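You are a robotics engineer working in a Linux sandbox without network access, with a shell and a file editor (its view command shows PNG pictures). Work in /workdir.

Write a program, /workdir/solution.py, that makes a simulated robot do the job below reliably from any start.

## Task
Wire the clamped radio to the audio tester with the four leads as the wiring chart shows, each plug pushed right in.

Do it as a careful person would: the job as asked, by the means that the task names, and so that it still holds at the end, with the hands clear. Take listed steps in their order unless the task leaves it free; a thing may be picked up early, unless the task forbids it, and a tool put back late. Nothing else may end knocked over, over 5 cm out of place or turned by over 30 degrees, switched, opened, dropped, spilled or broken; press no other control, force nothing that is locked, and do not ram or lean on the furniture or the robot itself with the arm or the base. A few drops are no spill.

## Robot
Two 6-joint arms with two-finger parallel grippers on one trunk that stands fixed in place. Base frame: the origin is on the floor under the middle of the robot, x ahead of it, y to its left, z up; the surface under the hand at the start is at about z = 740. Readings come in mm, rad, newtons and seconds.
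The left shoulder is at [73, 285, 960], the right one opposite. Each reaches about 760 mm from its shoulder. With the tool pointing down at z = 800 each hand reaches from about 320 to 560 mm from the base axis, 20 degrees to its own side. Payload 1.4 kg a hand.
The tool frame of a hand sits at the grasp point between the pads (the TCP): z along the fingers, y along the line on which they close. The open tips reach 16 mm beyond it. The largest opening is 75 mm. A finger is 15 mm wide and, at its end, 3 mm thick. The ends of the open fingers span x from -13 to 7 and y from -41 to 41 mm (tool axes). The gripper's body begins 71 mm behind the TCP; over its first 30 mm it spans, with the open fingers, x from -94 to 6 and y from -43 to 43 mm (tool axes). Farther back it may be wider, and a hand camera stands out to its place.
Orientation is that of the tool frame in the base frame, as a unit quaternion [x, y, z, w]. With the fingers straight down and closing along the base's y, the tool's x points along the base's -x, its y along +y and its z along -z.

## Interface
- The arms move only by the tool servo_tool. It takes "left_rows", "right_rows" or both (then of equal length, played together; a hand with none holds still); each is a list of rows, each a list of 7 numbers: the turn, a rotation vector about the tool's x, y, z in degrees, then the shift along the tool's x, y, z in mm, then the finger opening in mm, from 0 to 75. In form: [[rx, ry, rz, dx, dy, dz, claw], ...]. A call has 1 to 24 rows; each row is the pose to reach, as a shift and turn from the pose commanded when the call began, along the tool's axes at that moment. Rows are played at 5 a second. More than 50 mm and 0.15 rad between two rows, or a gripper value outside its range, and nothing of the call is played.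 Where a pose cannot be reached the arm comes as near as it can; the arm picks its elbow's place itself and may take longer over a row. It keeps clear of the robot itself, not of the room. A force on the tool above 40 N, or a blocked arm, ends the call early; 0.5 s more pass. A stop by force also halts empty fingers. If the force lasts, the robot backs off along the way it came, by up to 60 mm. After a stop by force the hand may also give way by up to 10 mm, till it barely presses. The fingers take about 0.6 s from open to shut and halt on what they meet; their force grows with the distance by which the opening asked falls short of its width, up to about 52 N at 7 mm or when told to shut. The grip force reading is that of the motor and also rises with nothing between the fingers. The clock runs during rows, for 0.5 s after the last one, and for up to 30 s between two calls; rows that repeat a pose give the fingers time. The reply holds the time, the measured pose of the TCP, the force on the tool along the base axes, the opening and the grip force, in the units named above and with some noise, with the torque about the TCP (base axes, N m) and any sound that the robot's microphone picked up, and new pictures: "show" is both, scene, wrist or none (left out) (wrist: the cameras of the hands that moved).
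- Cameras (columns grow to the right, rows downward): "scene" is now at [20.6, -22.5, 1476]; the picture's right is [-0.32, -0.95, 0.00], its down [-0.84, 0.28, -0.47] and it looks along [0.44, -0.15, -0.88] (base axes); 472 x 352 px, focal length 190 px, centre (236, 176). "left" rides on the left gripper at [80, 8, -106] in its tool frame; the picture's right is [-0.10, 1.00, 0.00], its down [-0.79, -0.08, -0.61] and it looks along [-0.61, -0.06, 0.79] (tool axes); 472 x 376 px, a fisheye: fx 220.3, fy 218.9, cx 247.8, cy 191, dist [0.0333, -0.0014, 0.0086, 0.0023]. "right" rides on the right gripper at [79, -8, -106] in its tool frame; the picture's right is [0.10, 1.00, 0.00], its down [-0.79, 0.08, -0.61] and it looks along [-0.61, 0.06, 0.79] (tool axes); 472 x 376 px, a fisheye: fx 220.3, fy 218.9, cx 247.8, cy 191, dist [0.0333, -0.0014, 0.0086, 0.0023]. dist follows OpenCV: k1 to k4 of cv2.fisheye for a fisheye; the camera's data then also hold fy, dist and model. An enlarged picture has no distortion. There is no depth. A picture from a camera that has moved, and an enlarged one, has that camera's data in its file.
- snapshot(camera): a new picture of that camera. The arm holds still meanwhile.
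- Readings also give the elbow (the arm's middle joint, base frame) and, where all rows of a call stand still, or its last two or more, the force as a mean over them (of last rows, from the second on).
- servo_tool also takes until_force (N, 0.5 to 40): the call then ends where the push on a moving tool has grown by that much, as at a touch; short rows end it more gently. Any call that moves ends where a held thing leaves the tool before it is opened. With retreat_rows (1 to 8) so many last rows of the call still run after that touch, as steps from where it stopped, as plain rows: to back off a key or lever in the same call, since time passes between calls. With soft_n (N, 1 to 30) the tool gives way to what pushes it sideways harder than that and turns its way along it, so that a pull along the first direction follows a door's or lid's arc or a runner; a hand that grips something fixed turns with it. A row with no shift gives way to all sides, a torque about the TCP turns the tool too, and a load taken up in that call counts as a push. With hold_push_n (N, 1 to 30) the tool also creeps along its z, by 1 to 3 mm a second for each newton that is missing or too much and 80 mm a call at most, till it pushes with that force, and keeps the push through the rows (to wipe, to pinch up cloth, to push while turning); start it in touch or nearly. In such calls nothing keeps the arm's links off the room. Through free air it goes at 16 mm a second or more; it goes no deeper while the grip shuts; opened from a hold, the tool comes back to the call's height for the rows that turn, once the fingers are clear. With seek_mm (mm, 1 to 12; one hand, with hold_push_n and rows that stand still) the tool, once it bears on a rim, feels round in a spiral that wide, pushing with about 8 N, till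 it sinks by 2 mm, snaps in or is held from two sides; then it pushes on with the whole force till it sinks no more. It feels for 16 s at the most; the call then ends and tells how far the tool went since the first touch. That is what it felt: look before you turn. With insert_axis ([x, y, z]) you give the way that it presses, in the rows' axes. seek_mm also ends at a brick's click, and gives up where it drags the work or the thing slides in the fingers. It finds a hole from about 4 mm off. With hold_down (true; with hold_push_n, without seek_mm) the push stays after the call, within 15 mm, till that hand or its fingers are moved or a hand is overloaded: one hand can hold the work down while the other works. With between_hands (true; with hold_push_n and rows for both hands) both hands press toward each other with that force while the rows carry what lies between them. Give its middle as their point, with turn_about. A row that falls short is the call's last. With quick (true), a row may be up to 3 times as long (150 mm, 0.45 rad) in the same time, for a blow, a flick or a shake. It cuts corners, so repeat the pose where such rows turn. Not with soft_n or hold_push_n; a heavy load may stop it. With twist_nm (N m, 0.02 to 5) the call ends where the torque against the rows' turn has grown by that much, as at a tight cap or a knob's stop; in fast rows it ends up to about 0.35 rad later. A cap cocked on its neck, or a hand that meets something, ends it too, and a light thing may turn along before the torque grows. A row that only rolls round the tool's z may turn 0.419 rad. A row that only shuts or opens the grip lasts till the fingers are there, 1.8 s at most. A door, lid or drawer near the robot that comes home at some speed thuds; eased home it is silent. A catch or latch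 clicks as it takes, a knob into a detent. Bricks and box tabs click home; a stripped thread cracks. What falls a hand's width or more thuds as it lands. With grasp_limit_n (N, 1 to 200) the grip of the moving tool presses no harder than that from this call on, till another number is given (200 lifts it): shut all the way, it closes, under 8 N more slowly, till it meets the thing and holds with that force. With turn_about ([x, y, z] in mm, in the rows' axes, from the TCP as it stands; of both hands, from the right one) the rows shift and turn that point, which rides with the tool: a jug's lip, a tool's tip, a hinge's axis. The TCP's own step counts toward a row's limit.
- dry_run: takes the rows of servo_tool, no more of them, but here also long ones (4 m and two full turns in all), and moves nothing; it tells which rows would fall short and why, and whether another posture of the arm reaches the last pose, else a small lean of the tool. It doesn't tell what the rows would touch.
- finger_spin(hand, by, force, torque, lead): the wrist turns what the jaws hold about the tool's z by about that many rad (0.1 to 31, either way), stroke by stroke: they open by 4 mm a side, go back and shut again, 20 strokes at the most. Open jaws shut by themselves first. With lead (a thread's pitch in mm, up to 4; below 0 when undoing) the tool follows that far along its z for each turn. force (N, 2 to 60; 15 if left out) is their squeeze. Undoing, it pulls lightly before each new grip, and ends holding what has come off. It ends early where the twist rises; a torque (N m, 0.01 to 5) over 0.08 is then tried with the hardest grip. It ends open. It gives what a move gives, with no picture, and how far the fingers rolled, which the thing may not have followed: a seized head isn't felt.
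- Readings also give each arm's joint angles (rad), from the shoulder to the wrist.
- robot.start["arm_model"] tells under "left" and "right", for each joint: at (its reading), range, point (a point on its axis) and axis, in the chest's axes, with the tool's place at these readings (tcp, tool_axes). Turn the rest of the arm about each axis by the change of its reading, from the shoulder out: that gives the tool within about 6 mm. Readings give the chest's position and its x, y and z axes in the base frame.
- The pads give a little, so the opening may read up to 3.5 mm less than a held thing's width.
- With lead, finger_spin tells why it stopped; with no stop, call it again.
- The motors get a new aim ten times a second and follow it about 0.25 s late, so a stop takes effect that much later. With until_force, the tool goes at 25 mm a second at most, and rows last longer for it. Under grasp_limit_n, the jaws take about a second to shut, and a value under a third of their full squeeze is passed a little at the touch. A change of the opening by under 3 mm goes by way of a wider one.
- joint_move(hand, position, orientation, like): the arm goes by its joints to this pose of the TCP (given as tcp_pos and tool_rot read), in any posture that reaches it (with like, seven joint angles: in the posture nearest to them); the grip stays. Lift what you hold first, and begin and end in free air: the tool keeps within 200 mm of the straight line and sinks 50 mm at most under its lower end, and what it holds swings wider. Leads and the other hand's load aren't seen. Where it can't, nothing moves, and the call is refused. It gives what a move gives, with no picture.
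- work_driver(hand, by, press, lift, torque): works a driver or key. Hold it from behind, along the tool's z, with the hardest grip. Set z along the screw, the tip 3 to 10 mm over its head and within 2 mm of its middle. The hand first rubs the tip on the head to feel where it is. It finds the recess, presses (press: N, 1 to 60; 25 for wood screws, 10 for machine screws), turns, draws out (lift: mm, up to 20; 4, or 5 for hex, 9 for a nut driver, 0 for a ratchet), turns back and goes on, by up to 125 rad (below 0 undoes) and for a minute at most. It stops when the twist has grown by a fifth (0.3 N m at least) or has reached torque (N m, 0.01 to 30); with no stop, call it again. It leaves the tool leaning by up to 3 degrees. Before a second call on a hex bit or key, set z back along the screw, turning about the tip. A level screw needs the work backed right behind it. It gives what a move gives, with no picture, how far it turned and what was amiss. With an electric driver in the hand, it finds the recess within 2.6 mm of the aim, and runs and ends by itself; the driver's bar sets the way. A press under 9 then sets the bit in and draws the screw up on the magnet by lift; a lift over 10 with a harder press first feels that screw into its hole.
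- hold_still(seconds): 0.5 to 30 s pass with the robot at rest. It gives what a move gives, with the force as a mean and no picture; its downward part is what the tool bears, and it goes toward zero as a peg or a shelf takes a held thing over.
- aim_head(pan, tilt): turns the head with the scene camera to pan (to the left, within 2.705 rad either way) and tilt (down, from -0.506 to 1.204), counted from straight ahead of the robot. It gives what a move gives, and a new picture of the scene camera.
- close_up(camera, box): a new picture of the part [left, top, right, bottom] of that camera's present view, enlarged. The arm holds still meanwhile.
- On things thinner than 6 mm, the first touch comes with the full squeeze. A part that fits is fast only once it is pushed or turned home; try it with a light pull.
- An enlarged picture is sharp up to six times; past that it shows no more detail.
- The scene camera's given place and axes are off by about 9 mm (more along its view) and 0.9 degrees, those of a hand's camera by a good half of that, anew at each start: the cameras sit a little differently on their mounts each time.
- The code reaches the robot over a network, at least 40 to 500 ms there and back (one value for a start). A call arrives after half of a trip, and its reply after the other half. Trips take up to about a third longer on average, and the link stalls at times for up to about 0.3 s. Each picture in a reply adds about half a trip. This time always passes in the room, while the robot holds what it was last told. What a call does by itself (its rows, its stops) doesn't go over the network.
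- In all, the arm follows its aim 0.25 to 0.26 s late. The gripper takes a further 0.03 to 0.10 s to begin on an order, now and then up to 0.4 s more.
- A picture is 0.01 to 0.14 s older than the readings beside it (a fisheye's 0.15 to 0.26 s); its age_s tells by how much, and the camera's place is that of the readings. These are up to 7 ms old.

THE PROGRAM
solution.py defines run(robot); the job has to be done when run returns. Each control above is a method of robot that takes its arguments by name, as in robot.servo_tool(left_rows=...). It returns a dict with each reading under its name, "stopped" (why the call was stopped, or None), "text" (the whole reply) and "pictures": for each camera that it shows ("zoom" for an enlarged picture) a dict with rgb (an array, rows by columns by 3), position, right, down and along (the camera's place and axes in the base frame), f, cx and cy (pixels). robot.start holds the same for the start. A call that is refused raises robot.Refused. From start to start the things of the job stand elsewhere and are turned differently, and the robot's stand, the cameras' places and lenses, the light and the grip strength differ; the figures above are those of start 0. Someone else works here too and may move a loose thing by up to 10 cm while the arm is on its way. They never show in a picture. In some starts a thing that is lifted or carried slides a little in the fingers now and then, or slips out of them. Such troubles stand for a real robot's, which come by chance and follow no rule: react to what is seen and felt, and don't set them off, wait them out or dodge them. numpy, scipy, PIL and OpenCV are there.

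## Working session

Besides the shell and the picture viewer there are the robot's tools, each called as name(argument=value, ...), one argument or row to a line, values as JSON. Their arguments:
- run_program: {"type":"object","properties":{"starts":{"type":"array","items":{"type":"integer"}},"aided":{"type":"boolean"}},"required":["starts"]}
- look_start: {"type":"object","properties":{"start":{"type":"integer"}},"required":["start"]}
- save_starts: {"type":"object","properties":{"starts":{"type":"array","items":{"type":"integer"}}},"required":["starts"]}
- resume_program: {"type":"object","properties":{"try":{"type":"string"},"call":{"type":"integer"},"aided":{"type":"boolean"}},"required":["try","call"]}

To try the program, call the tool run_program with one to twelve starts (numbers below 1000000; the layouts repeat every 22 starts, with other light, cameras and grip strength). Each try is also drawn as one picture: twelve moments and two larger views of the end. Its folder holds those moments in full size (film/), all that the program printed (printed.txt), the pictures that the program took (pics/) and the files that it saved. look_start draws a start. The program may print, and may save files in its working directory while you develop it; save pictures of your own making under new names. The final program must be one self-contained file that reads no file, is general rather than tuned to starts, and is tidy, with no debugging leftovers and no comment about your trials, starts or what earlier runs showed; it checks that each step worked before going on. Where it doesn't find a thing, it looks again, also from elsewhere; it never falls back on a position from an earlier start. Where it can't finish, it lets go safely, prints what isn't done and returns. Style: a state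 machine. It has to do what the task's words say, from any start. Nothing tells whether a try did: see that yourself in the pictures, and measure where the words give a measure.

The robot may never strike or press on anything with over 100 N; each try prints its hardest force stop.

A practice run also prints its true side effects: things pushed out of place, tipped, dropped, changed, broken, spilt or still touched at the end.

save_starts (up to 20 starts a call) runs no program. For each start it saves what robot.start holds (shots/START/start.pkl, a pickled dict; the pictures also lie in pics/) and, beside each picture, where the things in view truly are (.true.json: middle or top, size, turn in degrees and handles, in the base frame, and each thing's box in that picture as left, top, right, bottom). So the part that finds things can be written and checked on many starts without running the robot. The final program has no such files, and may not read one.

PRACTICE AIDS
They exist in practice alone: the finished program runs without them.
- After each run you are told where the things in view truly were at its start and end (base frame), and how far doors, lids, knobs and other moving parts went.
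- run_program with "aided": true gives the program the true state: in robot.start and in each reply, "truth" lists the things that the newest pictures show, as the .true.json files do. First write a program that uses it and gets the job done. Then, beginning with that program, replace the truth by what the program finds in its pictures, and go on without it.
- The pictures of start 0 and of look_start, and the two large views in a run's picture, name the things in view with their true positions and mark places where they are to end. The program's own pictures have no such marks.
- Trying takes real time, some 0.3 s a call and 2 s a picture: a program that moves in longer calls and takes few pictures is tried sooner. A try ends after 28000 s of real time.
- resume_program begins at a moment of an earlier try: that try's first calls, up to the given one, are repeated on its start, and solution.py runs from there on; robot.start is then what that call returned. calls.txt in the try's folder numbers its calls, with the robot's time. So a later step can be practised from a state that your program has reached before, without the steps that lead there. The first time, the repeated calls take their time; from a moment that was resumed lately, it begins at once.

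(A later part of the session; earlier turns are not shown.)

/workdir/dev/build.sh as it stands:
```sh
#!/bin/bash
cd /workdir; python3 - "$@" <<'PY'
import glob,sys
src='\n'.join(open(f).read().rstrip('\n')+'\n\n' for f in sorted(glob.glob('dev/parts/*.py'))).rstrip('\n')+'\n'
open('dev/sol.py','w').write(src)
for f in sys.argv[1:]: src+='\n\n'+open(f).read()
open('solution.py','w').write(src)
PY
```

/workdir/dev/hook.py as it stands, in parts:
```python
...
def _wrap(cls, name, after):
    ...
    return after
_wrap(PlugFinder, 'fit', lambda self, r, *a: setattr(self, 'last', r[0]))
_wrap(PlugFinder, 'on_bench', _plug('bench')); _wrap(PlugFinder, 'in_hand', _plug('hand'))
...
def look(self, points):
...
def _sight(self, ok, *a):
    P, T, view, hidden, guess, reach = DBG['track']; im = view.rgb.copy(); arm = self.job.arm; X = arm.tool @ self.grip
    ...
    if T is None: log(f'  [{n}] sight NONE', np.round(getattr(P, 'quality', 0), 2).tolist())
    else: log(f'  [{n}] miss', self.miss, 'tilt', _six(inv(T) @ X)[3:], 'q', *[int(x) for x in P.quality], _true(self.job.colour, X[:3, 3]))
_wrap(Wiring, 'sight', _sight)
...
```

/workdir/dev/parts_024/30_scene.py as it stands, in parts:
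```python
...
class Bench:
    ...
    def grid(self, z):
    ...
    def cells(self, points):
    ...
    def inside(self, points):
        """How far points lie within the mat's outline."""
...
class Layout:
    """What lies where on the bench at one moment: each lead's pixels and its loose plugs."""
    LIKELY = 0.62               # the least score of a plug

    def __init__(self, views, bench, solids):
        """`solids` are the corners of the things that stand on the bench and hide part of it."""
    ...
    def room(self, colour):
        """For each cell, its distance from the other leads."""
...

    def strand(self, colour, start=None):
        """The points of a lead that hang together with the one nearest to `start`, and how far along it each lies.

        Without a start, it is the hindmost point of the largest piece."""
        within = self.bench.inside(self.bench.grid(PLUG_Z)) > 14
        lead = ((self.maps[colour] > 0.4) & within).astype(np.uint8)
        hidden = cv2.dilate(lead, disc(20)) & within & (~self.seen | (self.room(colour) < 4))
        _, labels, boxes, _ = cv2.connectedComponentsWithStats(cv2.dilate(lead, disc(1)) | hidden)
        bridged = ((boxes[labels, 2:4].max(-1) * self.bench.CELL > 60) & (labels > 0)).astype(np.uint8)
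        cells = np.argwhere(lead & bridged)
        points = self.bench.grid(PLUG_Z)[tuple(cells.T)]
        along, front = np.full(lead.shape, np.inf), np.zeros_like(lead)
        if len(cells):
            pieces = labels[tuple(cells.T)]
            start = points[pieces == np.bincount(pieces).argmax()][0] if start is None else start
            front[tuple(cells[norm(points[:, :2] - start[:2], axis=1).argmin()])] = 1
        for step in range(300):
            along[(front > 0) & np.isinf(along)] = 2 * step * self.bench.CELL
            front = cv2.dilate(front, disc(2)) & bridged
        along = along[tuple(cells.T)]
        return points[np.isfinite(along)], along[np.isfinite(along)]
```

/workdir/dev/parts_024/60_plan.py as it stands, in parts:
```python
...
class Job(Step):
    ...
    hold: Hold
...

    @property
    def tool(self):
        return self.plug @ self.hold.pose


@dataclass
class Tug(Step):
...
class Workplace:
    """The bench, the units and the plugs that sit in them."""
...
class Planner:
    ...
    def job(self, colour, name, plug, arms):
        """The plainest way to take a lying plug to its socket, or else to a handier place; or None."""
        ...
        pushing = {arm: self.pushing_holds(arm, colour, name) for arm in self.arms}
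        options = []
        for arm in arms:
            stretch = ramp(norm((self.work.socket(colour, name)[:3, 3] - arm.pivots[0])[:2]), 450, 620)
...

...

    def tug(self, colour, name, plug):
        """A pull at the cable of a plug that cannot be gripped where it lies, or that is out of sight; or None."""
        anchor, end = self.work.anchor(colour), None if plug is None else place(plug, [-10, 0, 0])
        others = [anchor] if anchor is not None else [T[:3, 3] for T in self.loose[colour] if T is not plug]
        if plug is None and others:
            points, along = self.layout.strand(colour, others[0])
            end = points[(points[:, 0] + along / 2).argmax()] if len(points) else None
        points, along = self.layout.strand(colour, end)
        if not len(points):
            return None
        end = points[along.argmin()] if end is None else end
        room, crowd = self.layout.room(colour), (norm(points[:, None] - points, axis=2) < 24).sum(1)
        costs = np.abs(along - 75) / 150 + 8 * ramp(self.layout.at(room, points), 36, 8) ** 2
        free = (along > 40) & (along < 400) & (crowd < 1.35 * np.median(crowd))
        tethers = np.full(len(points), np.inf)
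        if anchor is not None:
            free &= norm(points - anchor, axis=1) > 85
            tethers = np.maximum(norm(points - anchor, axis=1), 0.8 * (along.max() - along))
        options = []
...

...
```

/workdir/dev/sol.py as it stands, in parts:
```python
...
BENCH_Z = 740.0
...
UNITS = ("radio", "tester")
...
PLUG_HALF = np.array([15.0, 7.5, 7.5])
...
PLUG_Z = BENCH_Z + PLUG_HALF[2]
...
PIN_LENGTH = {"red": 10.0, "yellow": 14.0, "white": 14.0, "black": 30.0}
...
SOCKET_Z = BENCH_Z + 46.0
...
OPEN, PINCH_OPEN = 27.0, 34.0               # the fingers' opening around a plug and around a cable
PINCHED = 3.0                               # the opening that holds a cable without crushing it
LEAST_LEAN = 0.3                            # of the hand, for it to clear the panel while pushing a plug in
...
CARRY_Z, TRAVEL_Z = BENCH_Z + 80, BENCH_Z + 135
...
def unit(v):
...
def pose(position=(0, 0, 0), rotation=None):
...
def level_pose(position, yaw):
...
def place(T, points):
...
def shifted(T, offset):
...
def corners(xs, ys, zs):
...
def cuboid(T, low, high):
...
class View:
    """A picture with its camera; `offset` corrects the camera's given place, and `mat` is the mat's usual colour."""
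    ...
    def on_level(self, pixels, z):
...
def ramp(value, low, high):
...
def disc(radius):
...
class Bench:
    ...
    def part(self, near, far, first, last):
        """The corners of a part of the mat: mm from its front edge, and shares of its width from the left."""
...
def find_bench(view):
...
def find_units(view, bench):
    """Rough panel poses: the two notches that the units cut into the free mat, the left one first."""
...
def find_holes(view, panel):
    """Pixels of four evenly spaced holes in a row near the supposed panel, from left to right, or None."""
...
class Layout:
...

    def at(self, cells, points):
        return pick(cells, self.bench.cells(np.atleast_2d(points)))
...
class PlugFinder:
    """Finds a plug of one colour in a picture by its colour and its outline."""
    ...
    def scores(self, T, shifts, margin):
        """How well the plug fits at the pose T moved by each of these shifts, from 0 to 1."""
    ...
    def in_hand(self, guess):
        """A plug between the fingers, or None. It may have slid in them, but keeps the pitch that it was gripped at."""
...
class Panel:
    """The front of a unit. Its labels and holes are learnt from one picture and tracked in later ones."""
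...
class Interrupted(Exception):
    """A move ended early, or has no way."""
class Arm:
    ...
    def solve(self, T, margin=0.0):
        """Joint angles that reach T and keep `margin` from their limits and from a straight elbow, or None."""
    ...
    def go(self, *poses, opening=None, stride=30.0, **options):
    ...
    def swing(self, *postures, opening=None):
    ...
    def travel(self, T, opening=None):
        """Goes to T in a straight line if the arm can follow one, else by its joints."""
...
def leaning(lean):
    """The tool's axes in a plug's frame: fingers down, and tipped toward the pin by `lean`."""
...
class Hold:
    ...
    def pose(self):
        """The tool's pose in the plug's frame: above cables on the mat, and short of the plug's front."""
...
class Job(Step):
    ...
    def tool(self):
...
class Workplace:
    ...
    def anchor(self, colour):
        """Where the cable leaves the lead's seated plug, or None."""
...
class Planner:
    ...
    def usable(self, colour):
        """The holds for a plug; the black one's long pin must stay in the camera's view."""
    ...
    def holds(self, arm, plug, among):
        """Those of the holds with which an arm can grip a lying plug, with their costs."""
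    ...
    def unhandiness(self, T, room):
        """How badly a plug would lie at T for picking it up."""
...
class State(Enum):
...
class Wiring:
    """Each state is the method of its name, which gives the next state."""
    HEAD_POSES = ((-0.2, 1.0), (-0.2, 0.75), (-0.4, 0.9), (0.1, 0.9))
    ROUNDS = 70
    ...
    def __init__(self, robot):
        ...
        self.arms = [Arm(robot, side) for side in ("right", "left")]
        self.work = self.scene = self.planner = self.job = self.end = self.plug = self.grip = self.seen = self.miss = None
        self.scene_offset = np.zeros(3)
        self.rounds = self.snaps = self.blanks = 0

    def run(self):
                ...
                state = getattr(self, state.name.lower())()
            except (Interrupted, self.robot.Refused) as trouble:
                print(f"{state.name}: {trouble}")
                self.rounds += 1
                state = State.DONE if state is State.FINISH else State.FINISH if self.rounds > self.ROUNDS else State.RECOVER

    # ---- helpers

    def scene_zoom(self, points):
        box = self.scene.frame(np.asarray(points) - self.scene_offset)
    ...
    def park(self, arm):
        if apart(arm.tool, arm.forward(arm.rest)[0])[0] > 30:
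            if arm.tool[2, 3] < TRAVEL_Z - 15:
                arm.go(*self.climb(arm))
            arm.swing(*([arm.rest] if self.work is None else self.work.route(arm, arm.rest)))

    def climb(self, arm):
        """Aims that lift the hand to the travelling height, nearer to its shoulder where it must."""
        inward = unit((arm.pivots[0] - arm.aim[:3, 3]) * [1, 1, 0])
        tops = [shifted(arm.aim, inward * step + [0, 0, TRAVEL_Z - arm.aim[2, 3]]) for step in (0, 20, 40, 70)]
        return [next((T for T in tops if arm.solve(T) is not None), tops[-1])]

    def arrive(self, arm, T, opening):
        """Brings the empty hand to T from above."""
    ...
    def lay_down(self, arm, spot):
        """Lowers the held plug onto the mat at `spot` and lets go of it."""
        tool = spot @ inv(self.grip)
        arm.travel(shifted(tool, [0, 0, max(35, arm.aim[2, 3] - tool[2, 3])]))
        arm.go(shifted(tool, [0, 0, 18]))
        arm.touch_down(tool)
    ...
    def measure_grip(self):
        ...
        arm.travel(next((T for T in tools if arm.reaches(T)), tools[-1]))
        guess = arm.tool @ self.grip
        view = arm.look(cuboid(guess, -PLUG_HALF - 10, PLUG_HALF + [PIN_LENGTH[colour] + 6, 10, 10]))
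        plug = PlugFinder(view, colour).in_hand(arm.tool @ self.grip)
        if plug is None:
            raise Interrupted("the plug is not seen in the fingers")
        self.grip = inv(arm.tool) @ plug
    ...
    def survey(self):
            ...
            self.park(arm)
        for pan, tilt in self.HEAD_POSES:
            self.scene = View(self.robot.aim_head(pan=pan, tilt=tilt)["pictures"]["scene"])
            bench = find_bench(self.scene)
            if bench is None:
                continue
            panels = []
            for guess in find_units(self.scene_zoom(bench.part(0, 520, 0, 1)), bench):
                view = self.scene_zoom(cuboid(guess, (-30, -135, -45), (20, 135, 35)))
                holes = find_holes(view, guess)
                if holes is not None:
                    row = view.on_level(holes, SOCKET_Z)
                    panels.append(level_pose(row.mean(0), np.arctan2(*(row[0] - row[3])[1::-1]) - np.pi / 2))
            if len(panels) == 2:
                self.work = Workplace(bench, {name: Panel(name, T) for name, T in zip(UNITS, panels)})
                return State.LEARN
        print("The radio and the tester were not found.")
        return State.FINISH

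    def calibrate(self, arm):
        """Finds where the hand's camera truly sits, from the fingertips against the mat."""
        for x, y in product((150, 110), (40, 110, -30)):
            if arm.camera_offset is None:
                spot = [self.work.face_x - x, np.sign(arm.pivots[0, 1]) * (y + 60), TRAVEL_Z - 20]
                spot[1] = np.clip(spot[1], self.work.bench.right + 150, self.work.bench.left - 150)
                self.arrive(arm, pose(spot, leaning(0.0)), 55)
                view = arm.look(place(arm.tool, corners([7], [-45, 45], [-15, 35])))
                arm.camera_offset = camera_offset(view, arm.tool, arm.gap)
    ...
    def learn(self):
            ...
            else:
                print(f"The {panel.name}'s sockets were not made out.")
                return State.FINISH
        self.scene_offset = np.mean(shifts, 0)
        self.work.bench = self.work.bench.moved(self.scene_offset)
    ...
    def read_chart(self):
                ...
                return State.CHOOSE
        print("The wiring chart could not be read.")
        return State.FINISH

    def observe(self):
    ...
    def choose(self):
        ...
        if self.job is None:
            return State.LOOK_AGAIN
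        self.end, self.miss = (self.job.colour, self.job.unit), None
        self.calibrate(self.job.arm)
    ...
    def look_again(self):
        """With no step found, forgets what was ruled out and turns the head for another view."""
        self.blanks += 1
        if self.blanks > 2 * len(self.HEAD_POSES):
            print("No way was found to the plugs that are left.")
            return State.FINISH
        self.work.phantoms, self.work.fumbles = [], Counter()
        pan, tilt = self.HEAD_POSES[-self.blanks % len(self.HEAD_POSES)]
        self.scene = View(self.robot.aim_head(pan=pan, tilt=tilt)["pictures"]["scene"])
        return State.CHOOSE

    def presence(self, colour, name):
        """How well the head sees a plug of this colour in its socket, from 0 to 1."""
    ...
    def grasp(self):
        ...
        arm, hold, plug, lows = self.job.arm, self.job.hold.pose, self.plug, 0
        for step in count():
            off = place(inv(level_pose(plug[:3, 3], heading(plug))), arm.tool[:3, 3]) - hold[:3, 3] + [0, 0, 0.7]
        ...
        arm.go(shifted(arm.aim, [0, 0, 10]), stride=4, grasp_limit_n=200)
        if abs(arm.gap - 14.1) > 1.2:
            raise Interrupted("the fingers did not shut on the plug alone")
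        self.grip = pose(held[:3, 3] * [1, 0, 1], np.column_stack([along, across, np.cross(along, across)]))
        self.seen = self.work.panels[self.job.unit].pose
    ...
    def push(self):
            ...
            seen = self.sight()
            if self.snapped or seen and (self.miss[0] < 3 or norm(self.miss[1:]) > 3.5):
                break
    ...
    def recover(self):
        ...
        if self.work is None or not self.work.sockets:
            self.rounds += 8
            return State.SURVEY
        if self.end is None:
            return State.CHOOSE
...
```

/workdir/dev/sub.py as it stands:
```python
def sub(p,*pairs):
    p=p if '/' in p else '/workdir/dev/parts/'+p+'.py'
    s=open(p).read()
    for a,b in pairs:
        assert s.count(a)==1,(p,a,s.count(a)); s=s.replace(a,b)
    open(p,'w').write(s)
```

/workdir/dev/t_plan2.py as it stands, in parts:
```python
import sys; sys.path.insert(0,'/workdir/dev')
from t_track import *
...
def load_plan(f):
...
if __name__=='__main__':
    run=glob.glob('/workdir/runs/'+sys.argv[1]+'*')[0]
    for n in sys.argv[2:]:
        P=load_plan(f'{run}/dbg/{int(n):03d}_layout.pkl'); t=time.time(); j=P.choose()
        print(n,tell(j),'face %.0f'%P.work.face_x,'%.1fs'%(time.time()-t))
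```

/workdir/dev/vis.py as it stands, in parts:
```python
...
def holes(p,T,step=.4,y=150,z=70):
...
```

View /workdir/tmp/a.png

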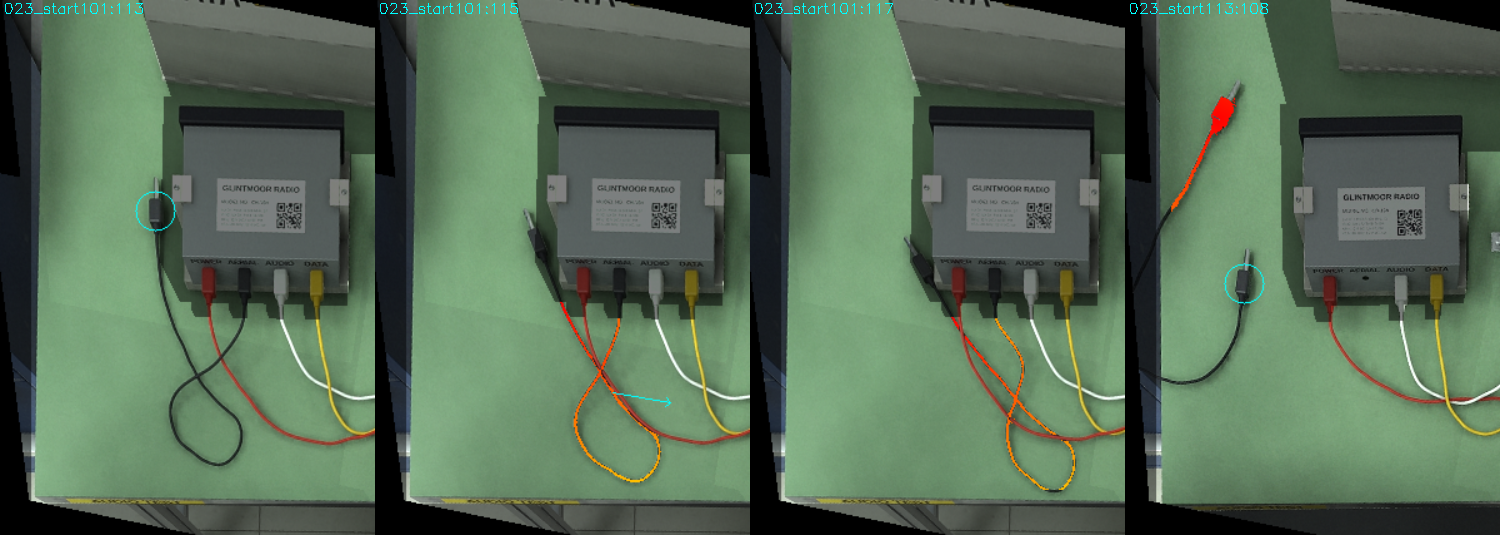

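```bash
cd /workdir && python3 - <<'E'
import sys; sys.path.insert(0,'dev')
from sub import sub
sub('00_head',
 ("from itertools import combinations, count, islice, product","from itertools import combinations, islice, product"),
 ("PIN_SHEEN = 1.4\nPIN_RADIUS = {\"red\": 2.75, \"yellow\": 1.75, \"white\": 1.75, \"black\": 3.15}\n",
  "PIN_RADIUS = {\"red\": 2.75, \"yellow\": 1.75, \"white\": 1.75, \"black\": 3.15}\nPIN_SHEEN = 1.4                                                             # rounding of the long pin's visible outline\n"))
sub('10_geometry',
 ("def apart(A, B):", "def at_height(T, z):\n    return shifted(T, [0, 0, z - T[2, 3]])\n\n\ndef apart(A, B):"))
sub('30_scene',
 ("""        return corners([self.front + near, self.front + far], np.interp([first, last], [0, 1], [self.left, self.right]), [BENCH_Z])
""","""        ys = np.interp([first, last], [0, 1], [self.left, self.right])
        return corners([self.front + near, self.front + far], ys, [BENCH_Z])
"""))
sub('35_chart',("    panel.likeness = likeness\n",""))
sub('40_plug',
 ("        self.quality = share, self.scores(T, np.zeros((1, 3)), 1.2)[0]\n",""),
 ("for T in starts), 0.5)","for T in starts), 0.42)"))
sub('45_panel',
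 ("""        self.quality = np.abs(holes(T)).max(), (np.abs(rim(T)) < 0.6).mean()
        if self.quality[0] > 0.8 or""","""        if np.abs(holes(T)).max() > 0.8 or"""),
 ("""        self.quality = agree, len(points), edge, len(rim(T))
        self.used = np.array(points)
""",""))
sub('50_arm',
 ("    def unsteadiness(self, T):",
  '''    def within_reach(self, T):
        """T, drawn toward the shoulder where the arm cannot reach it as it is."""
        inward = unit((self.pivots[0] - T[:3, 3]) * [1, 1, 0])
        poses = [shifted(T, step * inward) for step in (0, 20, 40, 70)]
        return next((X for X in poses if self.solve(X) is not None), poses[-1])

    def unsteadiness(self, T):'''),
 ("    def angles(self, T):",
  '''    def climb(self):
        """Lifts a low hand to the travelling height."""
        if self.tool[2, 3] < TRAVEL_Z - 15:
            self.go(self.within_reach(at_height(self.aim, TRAVEL_Z)))

    def angles(self, T):'''))
sub('60_plan',
 ("""            options += [(cost + 2.5, False, arm, hold) for arm in arms for cost, hold in islice(self.holds(arm, plug, self.usable(colour)), 10)]
""","""            options += [(cost + 2.5, False, arm, hold) for arm in arms
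                        for cost, hold in islice(self.holds(arm, plug, self.usable(colour)), 10)]
"""),
 ("""        points = corners(np.arange(bench.front + 55, self.work.face_x - 50, 22), np.arange(bench.right + 60, bench.left - 60, 25), [PLUG_Z])
""","""        points = corners(np.arange(bench.front + 55, self.work.face_x - 50, 22),
                         np.arange(bench.right + 60, bench.left - 60, 25), [PLUG_Z])
"""),
 ("""            tethers = np.maximum(norm(points - anchor, axis=1), 0.8 * (along.max() - along))
""","""            length = max(0.9 * 48 * len(points) / np.median(crowd), along.max())
            tethers = np.maximum(norm(points - anchor, axis=1), 0.8 * (length - along))
"""),
 ("""                options.append((self.unhandiness(rest, room) + length / 300 + 4 * ramp(self.layout.at(room, path[2:]).min(), 32, 12)
                                + sum(4 * ramp(norm((tail - other)[:2]), 95, 35) for other in others), pull))
""","""                crossing = ramp(self.layout.at(room, path[2:]).min(), 32, 12)
                crowding = sum(ramp(norm((tail - other)[:2]), 95, 35) for other in others)
                options.append((self.unhandiness(rest, room) + length / 300 + 4 * (crossing + crowding), pull))
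"""))
E
bash dev/build.sh; python3 dev/t_tug.py 023_start101:115 023_start101:117 024_start135:83 024_start142:70 2>&1 | tail; grep -l "JOB tug" runs/02[0-4]_*/log.txt | while read f; do grep -h "JOB tug\|JOB None" $f | sed "s|^|$(basename $(dirname $f)) |" | cut -c1-110; done | head -70
```

```text
023_start101:115 Tug 48.0 black tester left [369. 161.] by [-26. 148.] 1.6s
023_start101:117 Tug 48.0 black tester right [302.  98.] by [-12. -69.] 1.3s
024_start135:83 Tug 48.0 black tester left [482. 221.] by [-188.   68.] 1.0s
024_start142:70 Tug 42.0 black radio right [437. -16.] by [-84.  71.] 1.2s
020_start58  339.2 [79] JOB tug black left [517.6 228.6] by [-141.    51.3]
020_start58  411.1 [93] JOB None 
020_start69  463.2 [120] JOB tug black left [567.2 235.5] by [-150.    0.]
020_start69  580.0 [142] JOB None 
021_start70  288.8 [66] JOB tug black left [557.2 114.5] by [-200.    0.]
021_start70  318.3 [69] JOB tug black right [399.1 127.6] by [-141.    51.3]
021_start70  356.9 [71] JOB tug black left [452.6 103.9] by [-141.    51.3]
021_start70  381.7 [73] JOB tug black left [471.2 100.3] by [-141.    51.3]
021_start70  406.1 [75] JOB tug black left [475.7  99. ] by [-141.    51.3]
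021_start70  431.1 [77] JOB tug black left [454.8 100.3] by [-141.    51.3]
021_start70  471.5 [80] JOB tug black left [497.6 100.7] by [-141.    51.3]
021_start70  512.5 [83] JOB tug black left [476.7 100.1] by [-141.    51.3]
021_start70  553.4 [86] JOB tug black left [475.9 100.3] by [-141.    51.3]
021_start72  385.6 [84] JOB tug black left [391.3 123.9] by [-55.   95.3]
021_start80  360.0 [81] JOB tug black left [541.9 208.2] by [-187.9   68.4]
021_start80  389.5 [83] JOB tug black left [338.6 212.4] by [-84.3  70.7]
021_start80  418.1 [85] JOB tug black left [460.9 219.9] by [-141.    51.3]
021_start80  441.9 [87] JOB tug black left [479.4 219. ] by [-141.    51.3]
021_start80  524.3 [103] JOB tug black left [393.5 239.7] by [-70.   0.]
021_start82  375.6 [66] JOB tug black left [598.2 173.9] by [-187.9  -68.4]
021_start82  407.1 [69] JOB tug black left [579.7 116.1] by [-200.    0.]
021_start82  423.8 [70] JOB tug black left [598.  173.8] by [-187.9  -68.4]
021_start82  441.1 [71] JOB tug black left [579.4 116.2] by [-200.    0.]
021_start82  458.5 [72] JOB tug black left [598.1 173.9] by [-187.9  -68.4]
021_start82  475.9 [73] JOB tug black left [575.4 117.4] by [-200.    0.]
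021_start82  493.8 [74] JOB tug black left [598. 174.] by [-187.9  -68.4]
021_start82  511.5 [75] JOB tug black left [579.7 116. ] by [-200.    0.]
021_start82  528.6 [76] JOB tug black left [598.3 173.9] by [-187.9  -68.4]
021_start82  546.2 [77] JOB tug black left [578.7 116.3] by [-200.    0.]
021_start82  563.8 [78] JOB tug black left [618.  168.9] by [-187.9  -68.4]
021_start82  581.7 [79] JOB tug black left [578.7 116.2] by [-200.    0.]
021_start91  368.9 [76] JOB tug black left [601.3 274.7] by [-187.9  -68.4]
021_start91  400.6 [79] JOB tug black left [418.8 267. ] by [-84.3 -70.7]
021_start91  426.3 [81] JOB tug black left [417.9 270.2] by [-84.3 -70.7]
021_start91  453.8 [83] JOB tug black left [312.3 234.9] by [ -26.  -147.7]
021_start91  484.3 [85] JOB tug black left [295.6 209.8] by [-12.2  68.9]
021_start91  675.9 [105] JOB tug black left [280.9 182.5] by [-12.2 -68.9]
021_start91  702.5 [107] JOB tug black left [274.1 196.8] by [-12.2 -68.9]
021_start91  795.4 [117] JOB tug black left [246.1 234.1] by [  26.  -147.7]
021_start91  824.1 [119] JOB tug black left [251.3 232.9] by [  26.  -147.7]
021_start91  851.5 [121] JOB tug black left [254.4 231.7] by [  26.  -147.7]
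023_start101  383.3 [81] JOB tug black left [510.4 309.7] by [-187.9  -68.4]
023_start101  522.8 [113] JOB tug black left [385.8 189.4] by [-35.  -60.6]
023_start101  548.5 [115] JOB tug black left [343.3 170.3] by [  26.  -147.7]
023_start101  577.1 [117] JOB None 
023_start103  293.3 [66] JOB tug black left [496.5 288.9] by [-187.9  -68.4]
023_start104  320.0 [66] JOB tug black left [558.1 172.9] by [-187.9  -68.4]
023_start104  354.7 [69] JOB tug black right [339.4 -13. ] by [-53.6 -45. ]
023_start105  307.2 [64] JOB tug white left [343.6 -88.3] by [-34.7 197. ]
023_start105  354.2 [67] JOB tug white right [294.6 -77.3] by [ -34.7 -197. ]
023_start105  559.8 [95] JOB tug black left [552.3 246.3] by [-187.9  -68.4]
023_start105  590.1 [97] JOB tug black left [494.5 206.2] by [-200.    0.]
023_start105  679.9 [117] JOB tug black left [349.7 169.7] by [-53.6  45. ]
023_start105  706.2 [119] JOB tug black left [352.8 203.1] by [-65.8 -23.9]
023_start105  733.6 [121] JOB tug black left [327.9 221.8] by [ -34.7 -197. ]
023_start105  782.5 [125] JOB tug black left [306.1  36.1] by [ 34.7 197. ]
023_start105  867.4 [131] JOB tug black left [334.2 224.1] by [ -34.7 -197. ]
023_start109  324.7 [84] JOB tug black left [545.3 184. ] by [-187.9  -68.4]
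023_start109  427.4 [103] JOB tug black left [382.9 105.7] by [-53.6  45. ]
023_start113  458.3 [105] JOB tug black left [544.2 235. ] by [-200.    0.]
023_start113  678.3 [137] JOB tug black left [531.4 197.8] by [-200.    0.]
023_start113  710.1 [139] JOB tug black left [531.4 197.8] by [-200.    0.]
023_start113  740.9 [141] JOB tug black right [ 288.8 -219. ] by [-53.6  45. ]
023_start113  829.3 [161] JOB tug black right [ 242.  -186.4] by [12.2 68.9]
023_start113  858.8 [163] JOB tug black left [327.8  95.4] by [-12.2 -68.9]
023_start113  888.4 [165] JOB tug black left [312.4  55.3] by [ 34.7 197. ]
023_start90  243.4 [47] JOB tug yellow right [ 326.7 -331.1] by [-19.1 108.3]
023_start90  306.9 [53] JOB tug yellow right [ 325.6 -323.6] by [ 19.1 108.3]
023_start92  373.5 [68] JOB tug black left [535.7 121.1] by [-200.    0.]
023_start92  404.6 [71] JOB tug black left [396.7 105.2] by [-141.    51.3]
```

View /workdir/tmp/a.png

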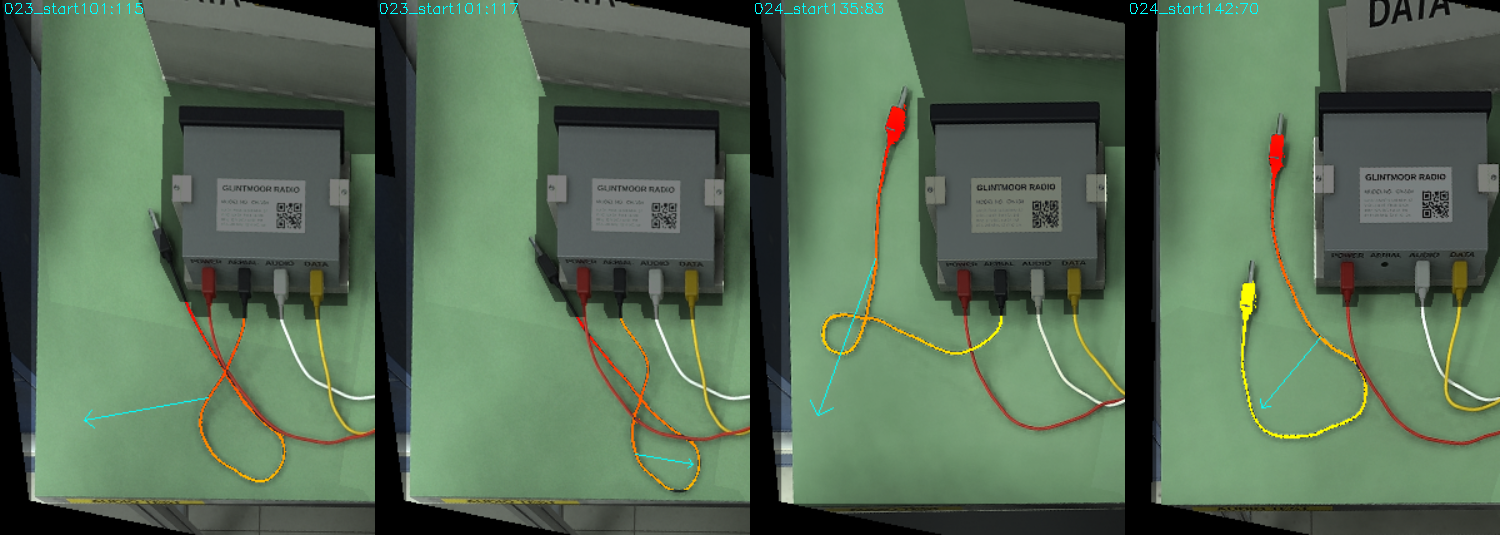

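```bash
cd /workdir && python3 - <<'E'
import sys,re; sys.path.insert(0,'dev')
from sub import sub
p='dev/parts/30_scene.py'; s=open(p).read()
s=s[:s.index("    def strand(self")]+'''    def strand(self, colour, start=None):
        """The points in plain view along a lead, and how far along it each lies.

        It is followed from its point nearest to `start`, or else from its hindmost one, in its longest direction."""
        within = self.bench.inside(self.bench.grid(PLUG_Z)) > 12
        lead = cv2.GaussianBlur(self.maps[colour] * within, (0, 0), 1)
        _, labels, boxes, _ = cv2.connectedComponentsWithStats((lead > 0.35).astype(np.uint8))
        points = self.bench.grid(PLUG_Z)[(labels > 0) & (boxes[labels, 2:4].max(-1) * self.bench.CELL > 40)]
        if not len(points):
            return points, np.zeros(0)
        first = points[0 if start is None else norm((points - start)[:, :2], axis=1).argmin()]
        hidden = within & (~self.seen | (self.room(colour) < 3))
        likely = np.maximum(ramp(lead, 0.1, 0.7), 0.5 * hidden).astype(np.float32)
        trails = [self.follow(likely, first, yaw) for yaw in np.radians(np.arange(0, 360, 45))]
        trail = max(trails, key=lambda trail: (self.at(lead, trail) > 0.35).sum())
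        shown = self.at(lead, trail) > 0.35
        return trail[shown], self.PACE * np.nonzero(shown)[0]

    def follow(self, likely, point, yaw):
        """Paces along a line in a map, each time on the arc that suits it best, and so straight over crossings."""
        kinks, bends, _ = corners(np.linspace(-0.45, 0.45, 11), np.linspace(-0.4, 0.4, 9), [0]).T
        turns, trail = kinks[:, None] + bends[:, None] * np.arange(5), [point]
        while len(trail) * self.PACE < 700:
            arcs = trail[-1] + self.PACE * np.cumsum(np.dstack([np.cos(yaw + turns), np.sin(yaw + turns), 0 * turns]), 1)
            scores = self.at(likely, arcs) @ [0.3, 0.25, 0.2, 0.15, 0.1] - 0.25 * np.abs(kinks) - 0.25 * np.abs(bends)
            if scores.max() < 0.25:
                break
            trail.append(arcs[scores.argmax(), 0])
            yaw += kinks[scores.argmax()]
        return np.array(trail)
'''
s=s.replace('''    LIKELY = 0.62               # the least score of a plug
''','''    LIKELY = 0.62               # the least score of a plug
    PACE = 5.0                  # along a cable
''')
open(p,'w').write(s)
E
bash dev/build.sh; cat > dev/t_trace.py <<'E'
import sys; sys.path.insert(0,'/workdir/dev')
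from t_plan2 import *
ims=[]
for a in sys.argv[1:]:
    r,n,c=(a.split(':')+['black'])[:3]; run=glob.glob('/workdir/runs/'+r+'*')[0]
    P=load_plan(f'{run}/dbg/{int(n):03d}_layout.pkl'); L=P.layout
    starts=[place(T,[-10,0,0]) for T in P.loose[c]] or [P.work.anchor(c)]
    t=time.time(); pts,al=L.strand(c,starts[-1]); print(a,len(P.loose[c]),al.max() if len(al) else None,'%.2fs'%(time.time()-t))
    im=L.rgb.copy(); im[~L.seen]//=2
    for p,x in zip(pts,al):
        cv2.circle(im,tuple(int(v) for v in L.bench.cells(p)),1,tuple(int(v) for v in cv2.applyColorMap(np.uint8([[min(255,x/2.5)]]),cv2.COLORMAP_JET)[0,0,::-1]),-1)
    im=cv2.resize(im[60:,:420] if c=='black' else im[120:],(390,340),interpolation=cv2.INTER_AREA); cv2.putText(im,a,(3,13),0,.5,(0,255,255),1); ims.append(im)
while len(ims)%4: ims.append(ims[0]*0)
cv2.imwrite('tmp/a.png',np.vstack([np.hstack(ims[k:k+4]) for k in range(0,len(ims),4)])[:,:,::-1])
E
python3 dev/t_trace.py 023_start101:{115,117} 024_start135:83 024_start142:72 023_start105:{117,121,125} 023_start109:103 023_start113:{141,161,165} 021_start91:{83,117} 021_start70:75 021_start72:84 021_start80:103
```

```text
023_start101:115 0 590.0 0.09s
023_start101:117 0 510.0 0.08s
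024_start135:83 1 580.0 0.07s
024_start142:72 2 650.0 0.08s
023_start105:117 2 195.0 0.05s
023_start105:121 2 135.0 0.04s
023_start105:125 2 625.0 0.08s
023_start109:103 2 215.0 0.05s
023_start113:141 2 620.0 0.06s
023_start113:161 2 615.0 0.06s
023_start113:165 1 615.0 0.09s
021_start91:83 1 135.0 0.04s
021_start91:117 2 190.0 0.05s
021_start70:75 2 645.0 0.07s
021_start72:84 2 630.0 0.06s
021_start80:103 2 245.0 0.06s
```

View /workdir/tmp/a.png

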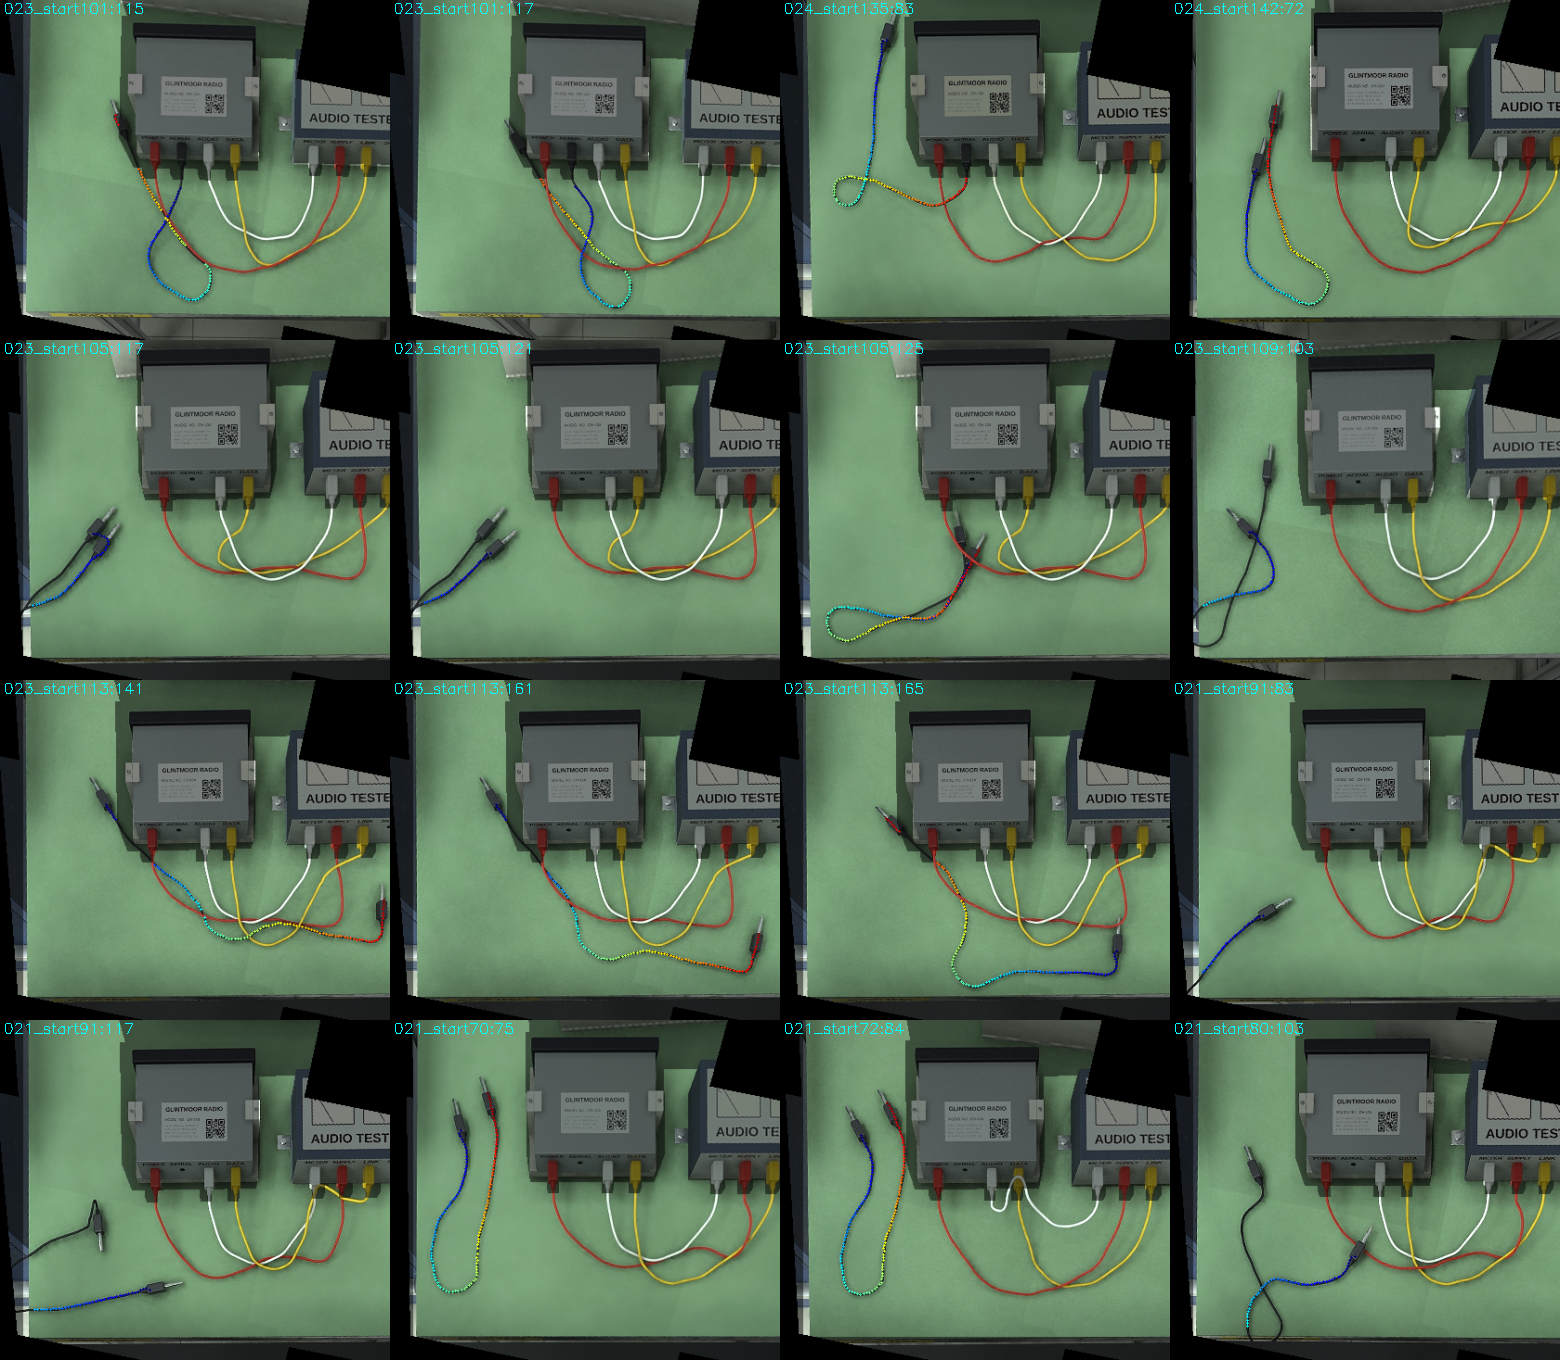

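```bash
cd /workdir && python3 - <<'E'
import sys,re; sys.path.insert(0,'dev')
from sub import sub
sub('30_scene',
 ("""        trail = max(trails, key=lambda trail: (self.at(lead, trail) > 0.35).sum())
""","""        trail = max(trails, key=lambda trail: (self.at(lead, trail) > 0.35).sum() + norm(trail[:12][-1] - first) / 2)
"""),
 ("    def at(self, cells, points):",
  '''    def crowd(self, colour):
        """For each cell, how much of this lead lies around it."""
        return cv2.filter2D(self.maps[colour], -1, disc(24 / self.bench.CELL).astype(np.float32))

    def at(self, cells, points):'''))
p='dev/parts/60_plan.py'; s=open(p).read()
a,b=s.index("    def tug(self"),s.index("        options = []\n        while free.any()")
s=s[:a]+'''    def tug(self, colour, name, plug):
        """A pull at the cable of a plug that cannot be gripped where it lies, or that is out of sight; or None."""
        anchor = self.work.anchor(colour)
        others = [anchor] if anchor is not None else [T[:3, 3] for T in self.loose[colour] if T is not plug]
        points, along = self.layout.strand(colour, next(iter(others), None) if plug is None else place(plug, [-12, 0, 0]))
        if not len(points):
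            return None
        if plug is None and others:
            along = along.max() - along
        end = points[along.argmin()]
        room, crowd = self.layout.room(colour), self.layout.at(self.layout.crowd(colour), points)
        costs = np.abs(along - 75) / 150 + 8 * ramp(self.layout.at(room, points), 36, 8) ** 2
        free = (along > 40) & (along < 400) & (crowd < 1.35 * np.median(crowd))
        tethers = np.full(len(points), np.inf)
        if anchor is not None:
            free &= norm(points - anchor, axis=1) > 85
            tethers = np.maximum(norm(points - anchor, axis=1), 0.8 * (along.max() - along))
'''+s[b:]
open(p,'w').write(s)

sub('70_machine',
 ('''            except (Interrupted, self.robot.Refused) as trouble:
                print(f"{state.name}: {trouble}")
                self.rounds += 1
                state = State.DONE if state is State.FINISH else State.FINISH if self.rounds > self.ROUNDS else State.RECOVER
''','''            except (Interrupted, self.robot.Refused, ValueError, IndexError) as trouble:
                print(f"{state.name}: {trouble}")
                self.rounds += 1
                if state is State.FINISH:
                    return
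                state = State.RECOVER if self.rounds <= self.ROUNDS + 2 else State.FINISH
'''),
 ('''            if arm.tool[2, 3] < TRAVEL_Z - 15:
                arm.go(*self.climb(arm))
            arm.swing(*([arm.rest]''','''            arm.climb()
            arm.swing(*([arm.rest]'''),
 ('''    def climb(self, arm):
        """Aims that lift the hand to the travelling height, nearer to its shoulder where it must."""
        inward = unit((arm.pivots[0] - arm.aim[:3, 3]) * [1, 1, 0])
        tops = [shifted(arm.aim, inward * step + [0, 0, TRAVEL_Z - arm.aim[2, 3]]) for step in (0, 20, 40, 70)]
        return [next((T for T in tops if arm.solve(T) is not None), tops[-1])]

''',''),
 ('''        if arm.tool[2, 3] < TRAVEL_Z - 15:
            arm.go(*self.climb(arm))
        inward = unit((arm.pivots[0] - T[:3, 3]) * [1, 1, 0])
        tops = (arm.solve(shifted(T, inward * step + [0, 0, max(0, TRAVEL_Z - T[2, 3])])) for step in (0, 20, 40, 70))
        top = next((joints for joints in tops if joints is not None), None)
        if top is None:
            raise Interrupted("out of reach")
''','''        arm.climb()
        top = arm.angles(arm.within_reach(at_height(T, max(T[2, 3], TRAVEL_Z))))
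'''),
 ('''        tool = spot @ inv(self.grip)
        arm.travel(shifted(tool, [0, 0, max(35, arm.aim[2, 3] - tool[2, 3])]))
''','''        tool = arm.within_reach(spot @ inv(self.grip))
        arm.travel(arm.within_reach(at_height(tool, max(tool[2, 3] + 35, arm.aim[2, 3]))))
'''),
 ('''        guess = arm.tool @ self.grip
        view = arm.look(cuboid(guess, -PLUG_HALF - 10, PLUG_HALF + [PIN_LENGTH[colour] + 6, 10, 10]))
        plug = PlugFinder(view, colour).in_hand(arm.tool @ self.grip)
        if plug is None:
''','''        view = arm.look(cuboid(arm.tool @ self.grip, -PLUG_HALF - 10, PLUG_HALF + [PIN_LENGTH[colour] + 6, 10, 10]))
        plug = PlugFinder(view, colour).in_hand(arm.tool @ self.first_grip)
        if plug is None or not self.holds_plug:
'''),
 ('''    @property
    def snapped(self):''','''    @property
    def holds_plug(self):
        return abs(self.job.arm.gap - PLUG_GAP) < 1.2

    @property
    def snapped(self):'''),
 ("        if abs(arm.gap - 14.1) > 1.2:\n","        if not self.holds_plug:\n"),
 ("        self.grip = pose(held[:3, 3] * [1, 0, 1],","        self.grip = self.first_grip = pose(held[:3, 3] * [1, 0, 1],"),
 ("        for step in count():","        for step in range(9):"),
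 ('''        for x, y in product((150, 110), (40, 110, -30)):
            if arm.camera_offset is None:
                spot = [self.work.face_x - x, np.sign(arm.pivots[0, 1]) * (y + 60), TRAVEL_Z - 20]
                spot[1] = np.clip(spot[1], self.work.bench.right + 150, self.work.bench.left - 150)
                self.arrive(arm, pose(spot, leaning(0.0)), 55)
''','''        side, bench = np.sign(arm.pivots[0, 1]), self.work.bench
        y = np.clip(100 * side, bench.right + 150, bench.left - 150)
        for back, inward in product((150, 110), (0, 50, -35, 110)):
            if arm.camera_offset is None:
                self.arrive(arm, pose([self.work.face_x - back, y - side * inward, TRAVEL_Z - 20], leaning(0.0)), 55)
'''),
 ("if self.snapped or seen and (self.miss[0] < 3 or norm(self.miss[1:]) > 3.5):","if self.snapped or seen and (self.miss[0] < 3 or norm(self.miss[1:]) > 3 + self.miss[0] / 7):"),
 ('''        self.work = self.scene = self.planner = self.job = self.end = self.plug = self.grip = self.seen = self.miss = None
        self.scene_offset = np.zeros(3)
        self.rounds = self.snaps = self.blanks = 0
''','''        self.work = self.planner = self.job = None
        self.end = None                             # the colour and the unit that are being worked on
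        self.scene = None                           # the head's newest view
        self.scene_offset = np.zeros(3)             # from the head's map to the hands'
        self.plug = None                            # the lying plug, as the hand's camera sees it
        self.grip = self.first_grip = None          # the held plug in the tool frame: now, and as the fingers shut
        self.seen = self.miss = None                # the panel, and the pin's tip in its socket, at the last sight
        self.rounds = self.snaps = self.blanks = 0
'''),
 ('''        for pan, tilt in self.HEAD_POSES:
            self.scene = View(self.robot.aim_head(pan=pan, tilt=tilt)["pictures"]["scene"])
            bench = find_bench(self.scene)
            if bench is None:
                continue
            panels = []
            for guess in find_units(self.scene_zoom(bench.part(0, 520, 0, 1)), bench):
                view = self.scene_zoom(cuboid(guess, (-30, -135, -45), (20, 135, 35)))
                holes = find_holes(view, guess)
                if holes is not None:
                    row = view.on_level(holes, SOCKET_Z)
                    panels.append(level_pose(row.mean(0), np.arctan2(*(row[0] - row[3])[1::-1]) - np.pi / 2))
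            if len(panels) == 2:
                self.work = Workplace(bench, {name: Panel(name, T) for name, T in zip(UNITS, panels)})
                return State.LEARN
        print("The radio and the tester were not found.")
        return State.FINISH
''','''        self.turn_head()
        bench = find_bench(self.scene)
        if bench is None:
            raise Interrupted("the bench is not seen")
        panels = []
        for guess in find_units(self.scene_zoom(bench.part(0, 520, 0, 1)), bench):
            view = self.scene_zoom(cuboid(guess, (-30, -135, -45), (20, 135, 35)))
            holes = find_holes(view, guess)
            if holes is not None:
                row = view.on_level(holes, SOCKET_Z)
                panels.append(level_pose(row.mean(0), np.arctan2(*(row[0] - row[3])[1::-1]) - np.pi / 2))
        if len(panels) != 2:
            raise Interrupted("the radio and the tester are not both seen")
        self.work = Workplace(bench, {name: Panel(name, T) for name, T in zip(UNITS, panels)})
        return State.LEARN
'''),
 ('''                print(f"The {panel.name}'s sockets were not made out.")
                return State.FINISH
''','''                raise Interrupted(f"the {panel.name}'s sockets are not made out")
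'''),
 ('''        print("The wiring chart could not be read.")
        return State.FINISH
''','''        raise Interrupted("the wiring chart cannot be read")
'''),
 ('''    def scene_zoom(self, points):''','''    def turn_head(self):
        """Aims the head at the bench, another way after each look that was in vain."""
        pan, tilt = self.HEAD_POSES[self.blanks % len(self.HEAD_POSES)]
        self.scene = View(self.robot.aim_head(pan=pan, tilt=tilt)["pictures"]["scene"])

    def scene_zoom(self, points):'''),
 ('''        """With no step found, forgets what was ruled out and turns the head for another view."""
        self.blanks += 1
        if self.blanks > 2 * len(self.HEAD_POSES):
            print("No way was found to the plugs that are left.")
            return State.FINISH
        self.work.phantoms, self.work.fumbles = [], Counter()
        pan, tilt = self.HEAD_POSES[-self.blanks % len(self.HEAD_POSES)]
        self.scene = View(self.robot.aim_head(pan=pan, tilt=tilt)["pictures"]["scene"])
        return State.CHOOSE
''','''        """With no step found, forgets what was ruled out and turns the head for another view."""
        self.blanks += 1
        if self.blanks > 3 * len(self.HEAD_POSES):
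            print("Looking again did not help.")
            return State.FINISH
        if self.work is None or not self.work.sockets:
            return State.SURVEY
        self.work.phantoms, self.work.fumbles = [], Counter()
        self.turn_head()
        return State.CHOOSE
'''),
 ('''            self.rounds += 8
            return State.SURVEY
''','''            return State.LOOK_AGAIN
'''),
 ("HEAD_POSES = ((-0.2, 1.0), (-0.2, 0.75), (-0.4, 0.9), (0.1, 0.9))","HEAD_POSES = ((-0.2, 1.0), (0.1, 0.9), (-0.4, 0.9), (-0.2, 0.75))          # pan, tilt"),
)
sub('00_head',("PINCHED = 3.0 ","PLUG_GAP = 14.1                             # the opening that the fingers read when shut on a plug\nPINCHED = 3.0 "))
sub('/workdir/dev/hook.py',
 ("_wrap(PlugFinder, 'fit', lambda self, r, *a: setattr(self, 'last', r[0]))",
  "def _fit(self, r, *a):\n    if r[1] > getattr(self, 'quality', (-9,))[0]: self.last, self.quality = r[0], (r[1], self.scores(r[0], np.zeros((1, 3)), 1.2)[0])\n_wrap(PlugFinder, 'fit', _fit)"),
 ("'q', *[int(x) for x in P.quality], ",""))
E
bash dev/build.sh; python3 dev/t_tug.py 023_start101:{115,117} 024_start135:{4,83} 024_start142:{67,70} 024_start149:{104,106} 023_start113:{108,137} 024_start153:92 021_start91:83
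```

```text
023_start101:115 Tug 48.0 black tester left [290.  74.] by [-12. -69.] 0.9s
023_start101:117 Tug 48.0 black tester left [348.  74.] by [ -35. -197.] 0.9s
024_start135:4 Tug 6.0 yellow radio right [ 396. -363.] by [-150.    0.] 1.2s
024_start135:83 Tug 48.0 black tester left [492. 220.] by [-188.   68.] 0.9s
024_start142:67 Tug 42.0 black radio left [516. 119.] by [-188.  -68.] 2.3s
024_start142:70 Tug 42.0 black radio right [343. -55.] by [-55.  95.] 0.9s
024_start149:104 Job 41.9 black radio left at [594. 220.] -30 lean 20 roll 21 0.6s
024_start149:106 Tug 42.0 black radio left [486. 211.] by [-66.  24.] 0.3s
023_start113:108 Tug 42.0 black radio left [587. 277.] by [-54. -45.] 0.2s
023_start113:137 Job 47.7 black radio left at [515. 187.] 30 lean 20 roll -21 1.9s
024_start153:92 Tug 42.0 black radio left [485. 108.] by [-188.  -68.] 1.0s
021_start91:83 Tug 42.0 black radio left [291. 261.] by [-12. -69.] 0.2s
```

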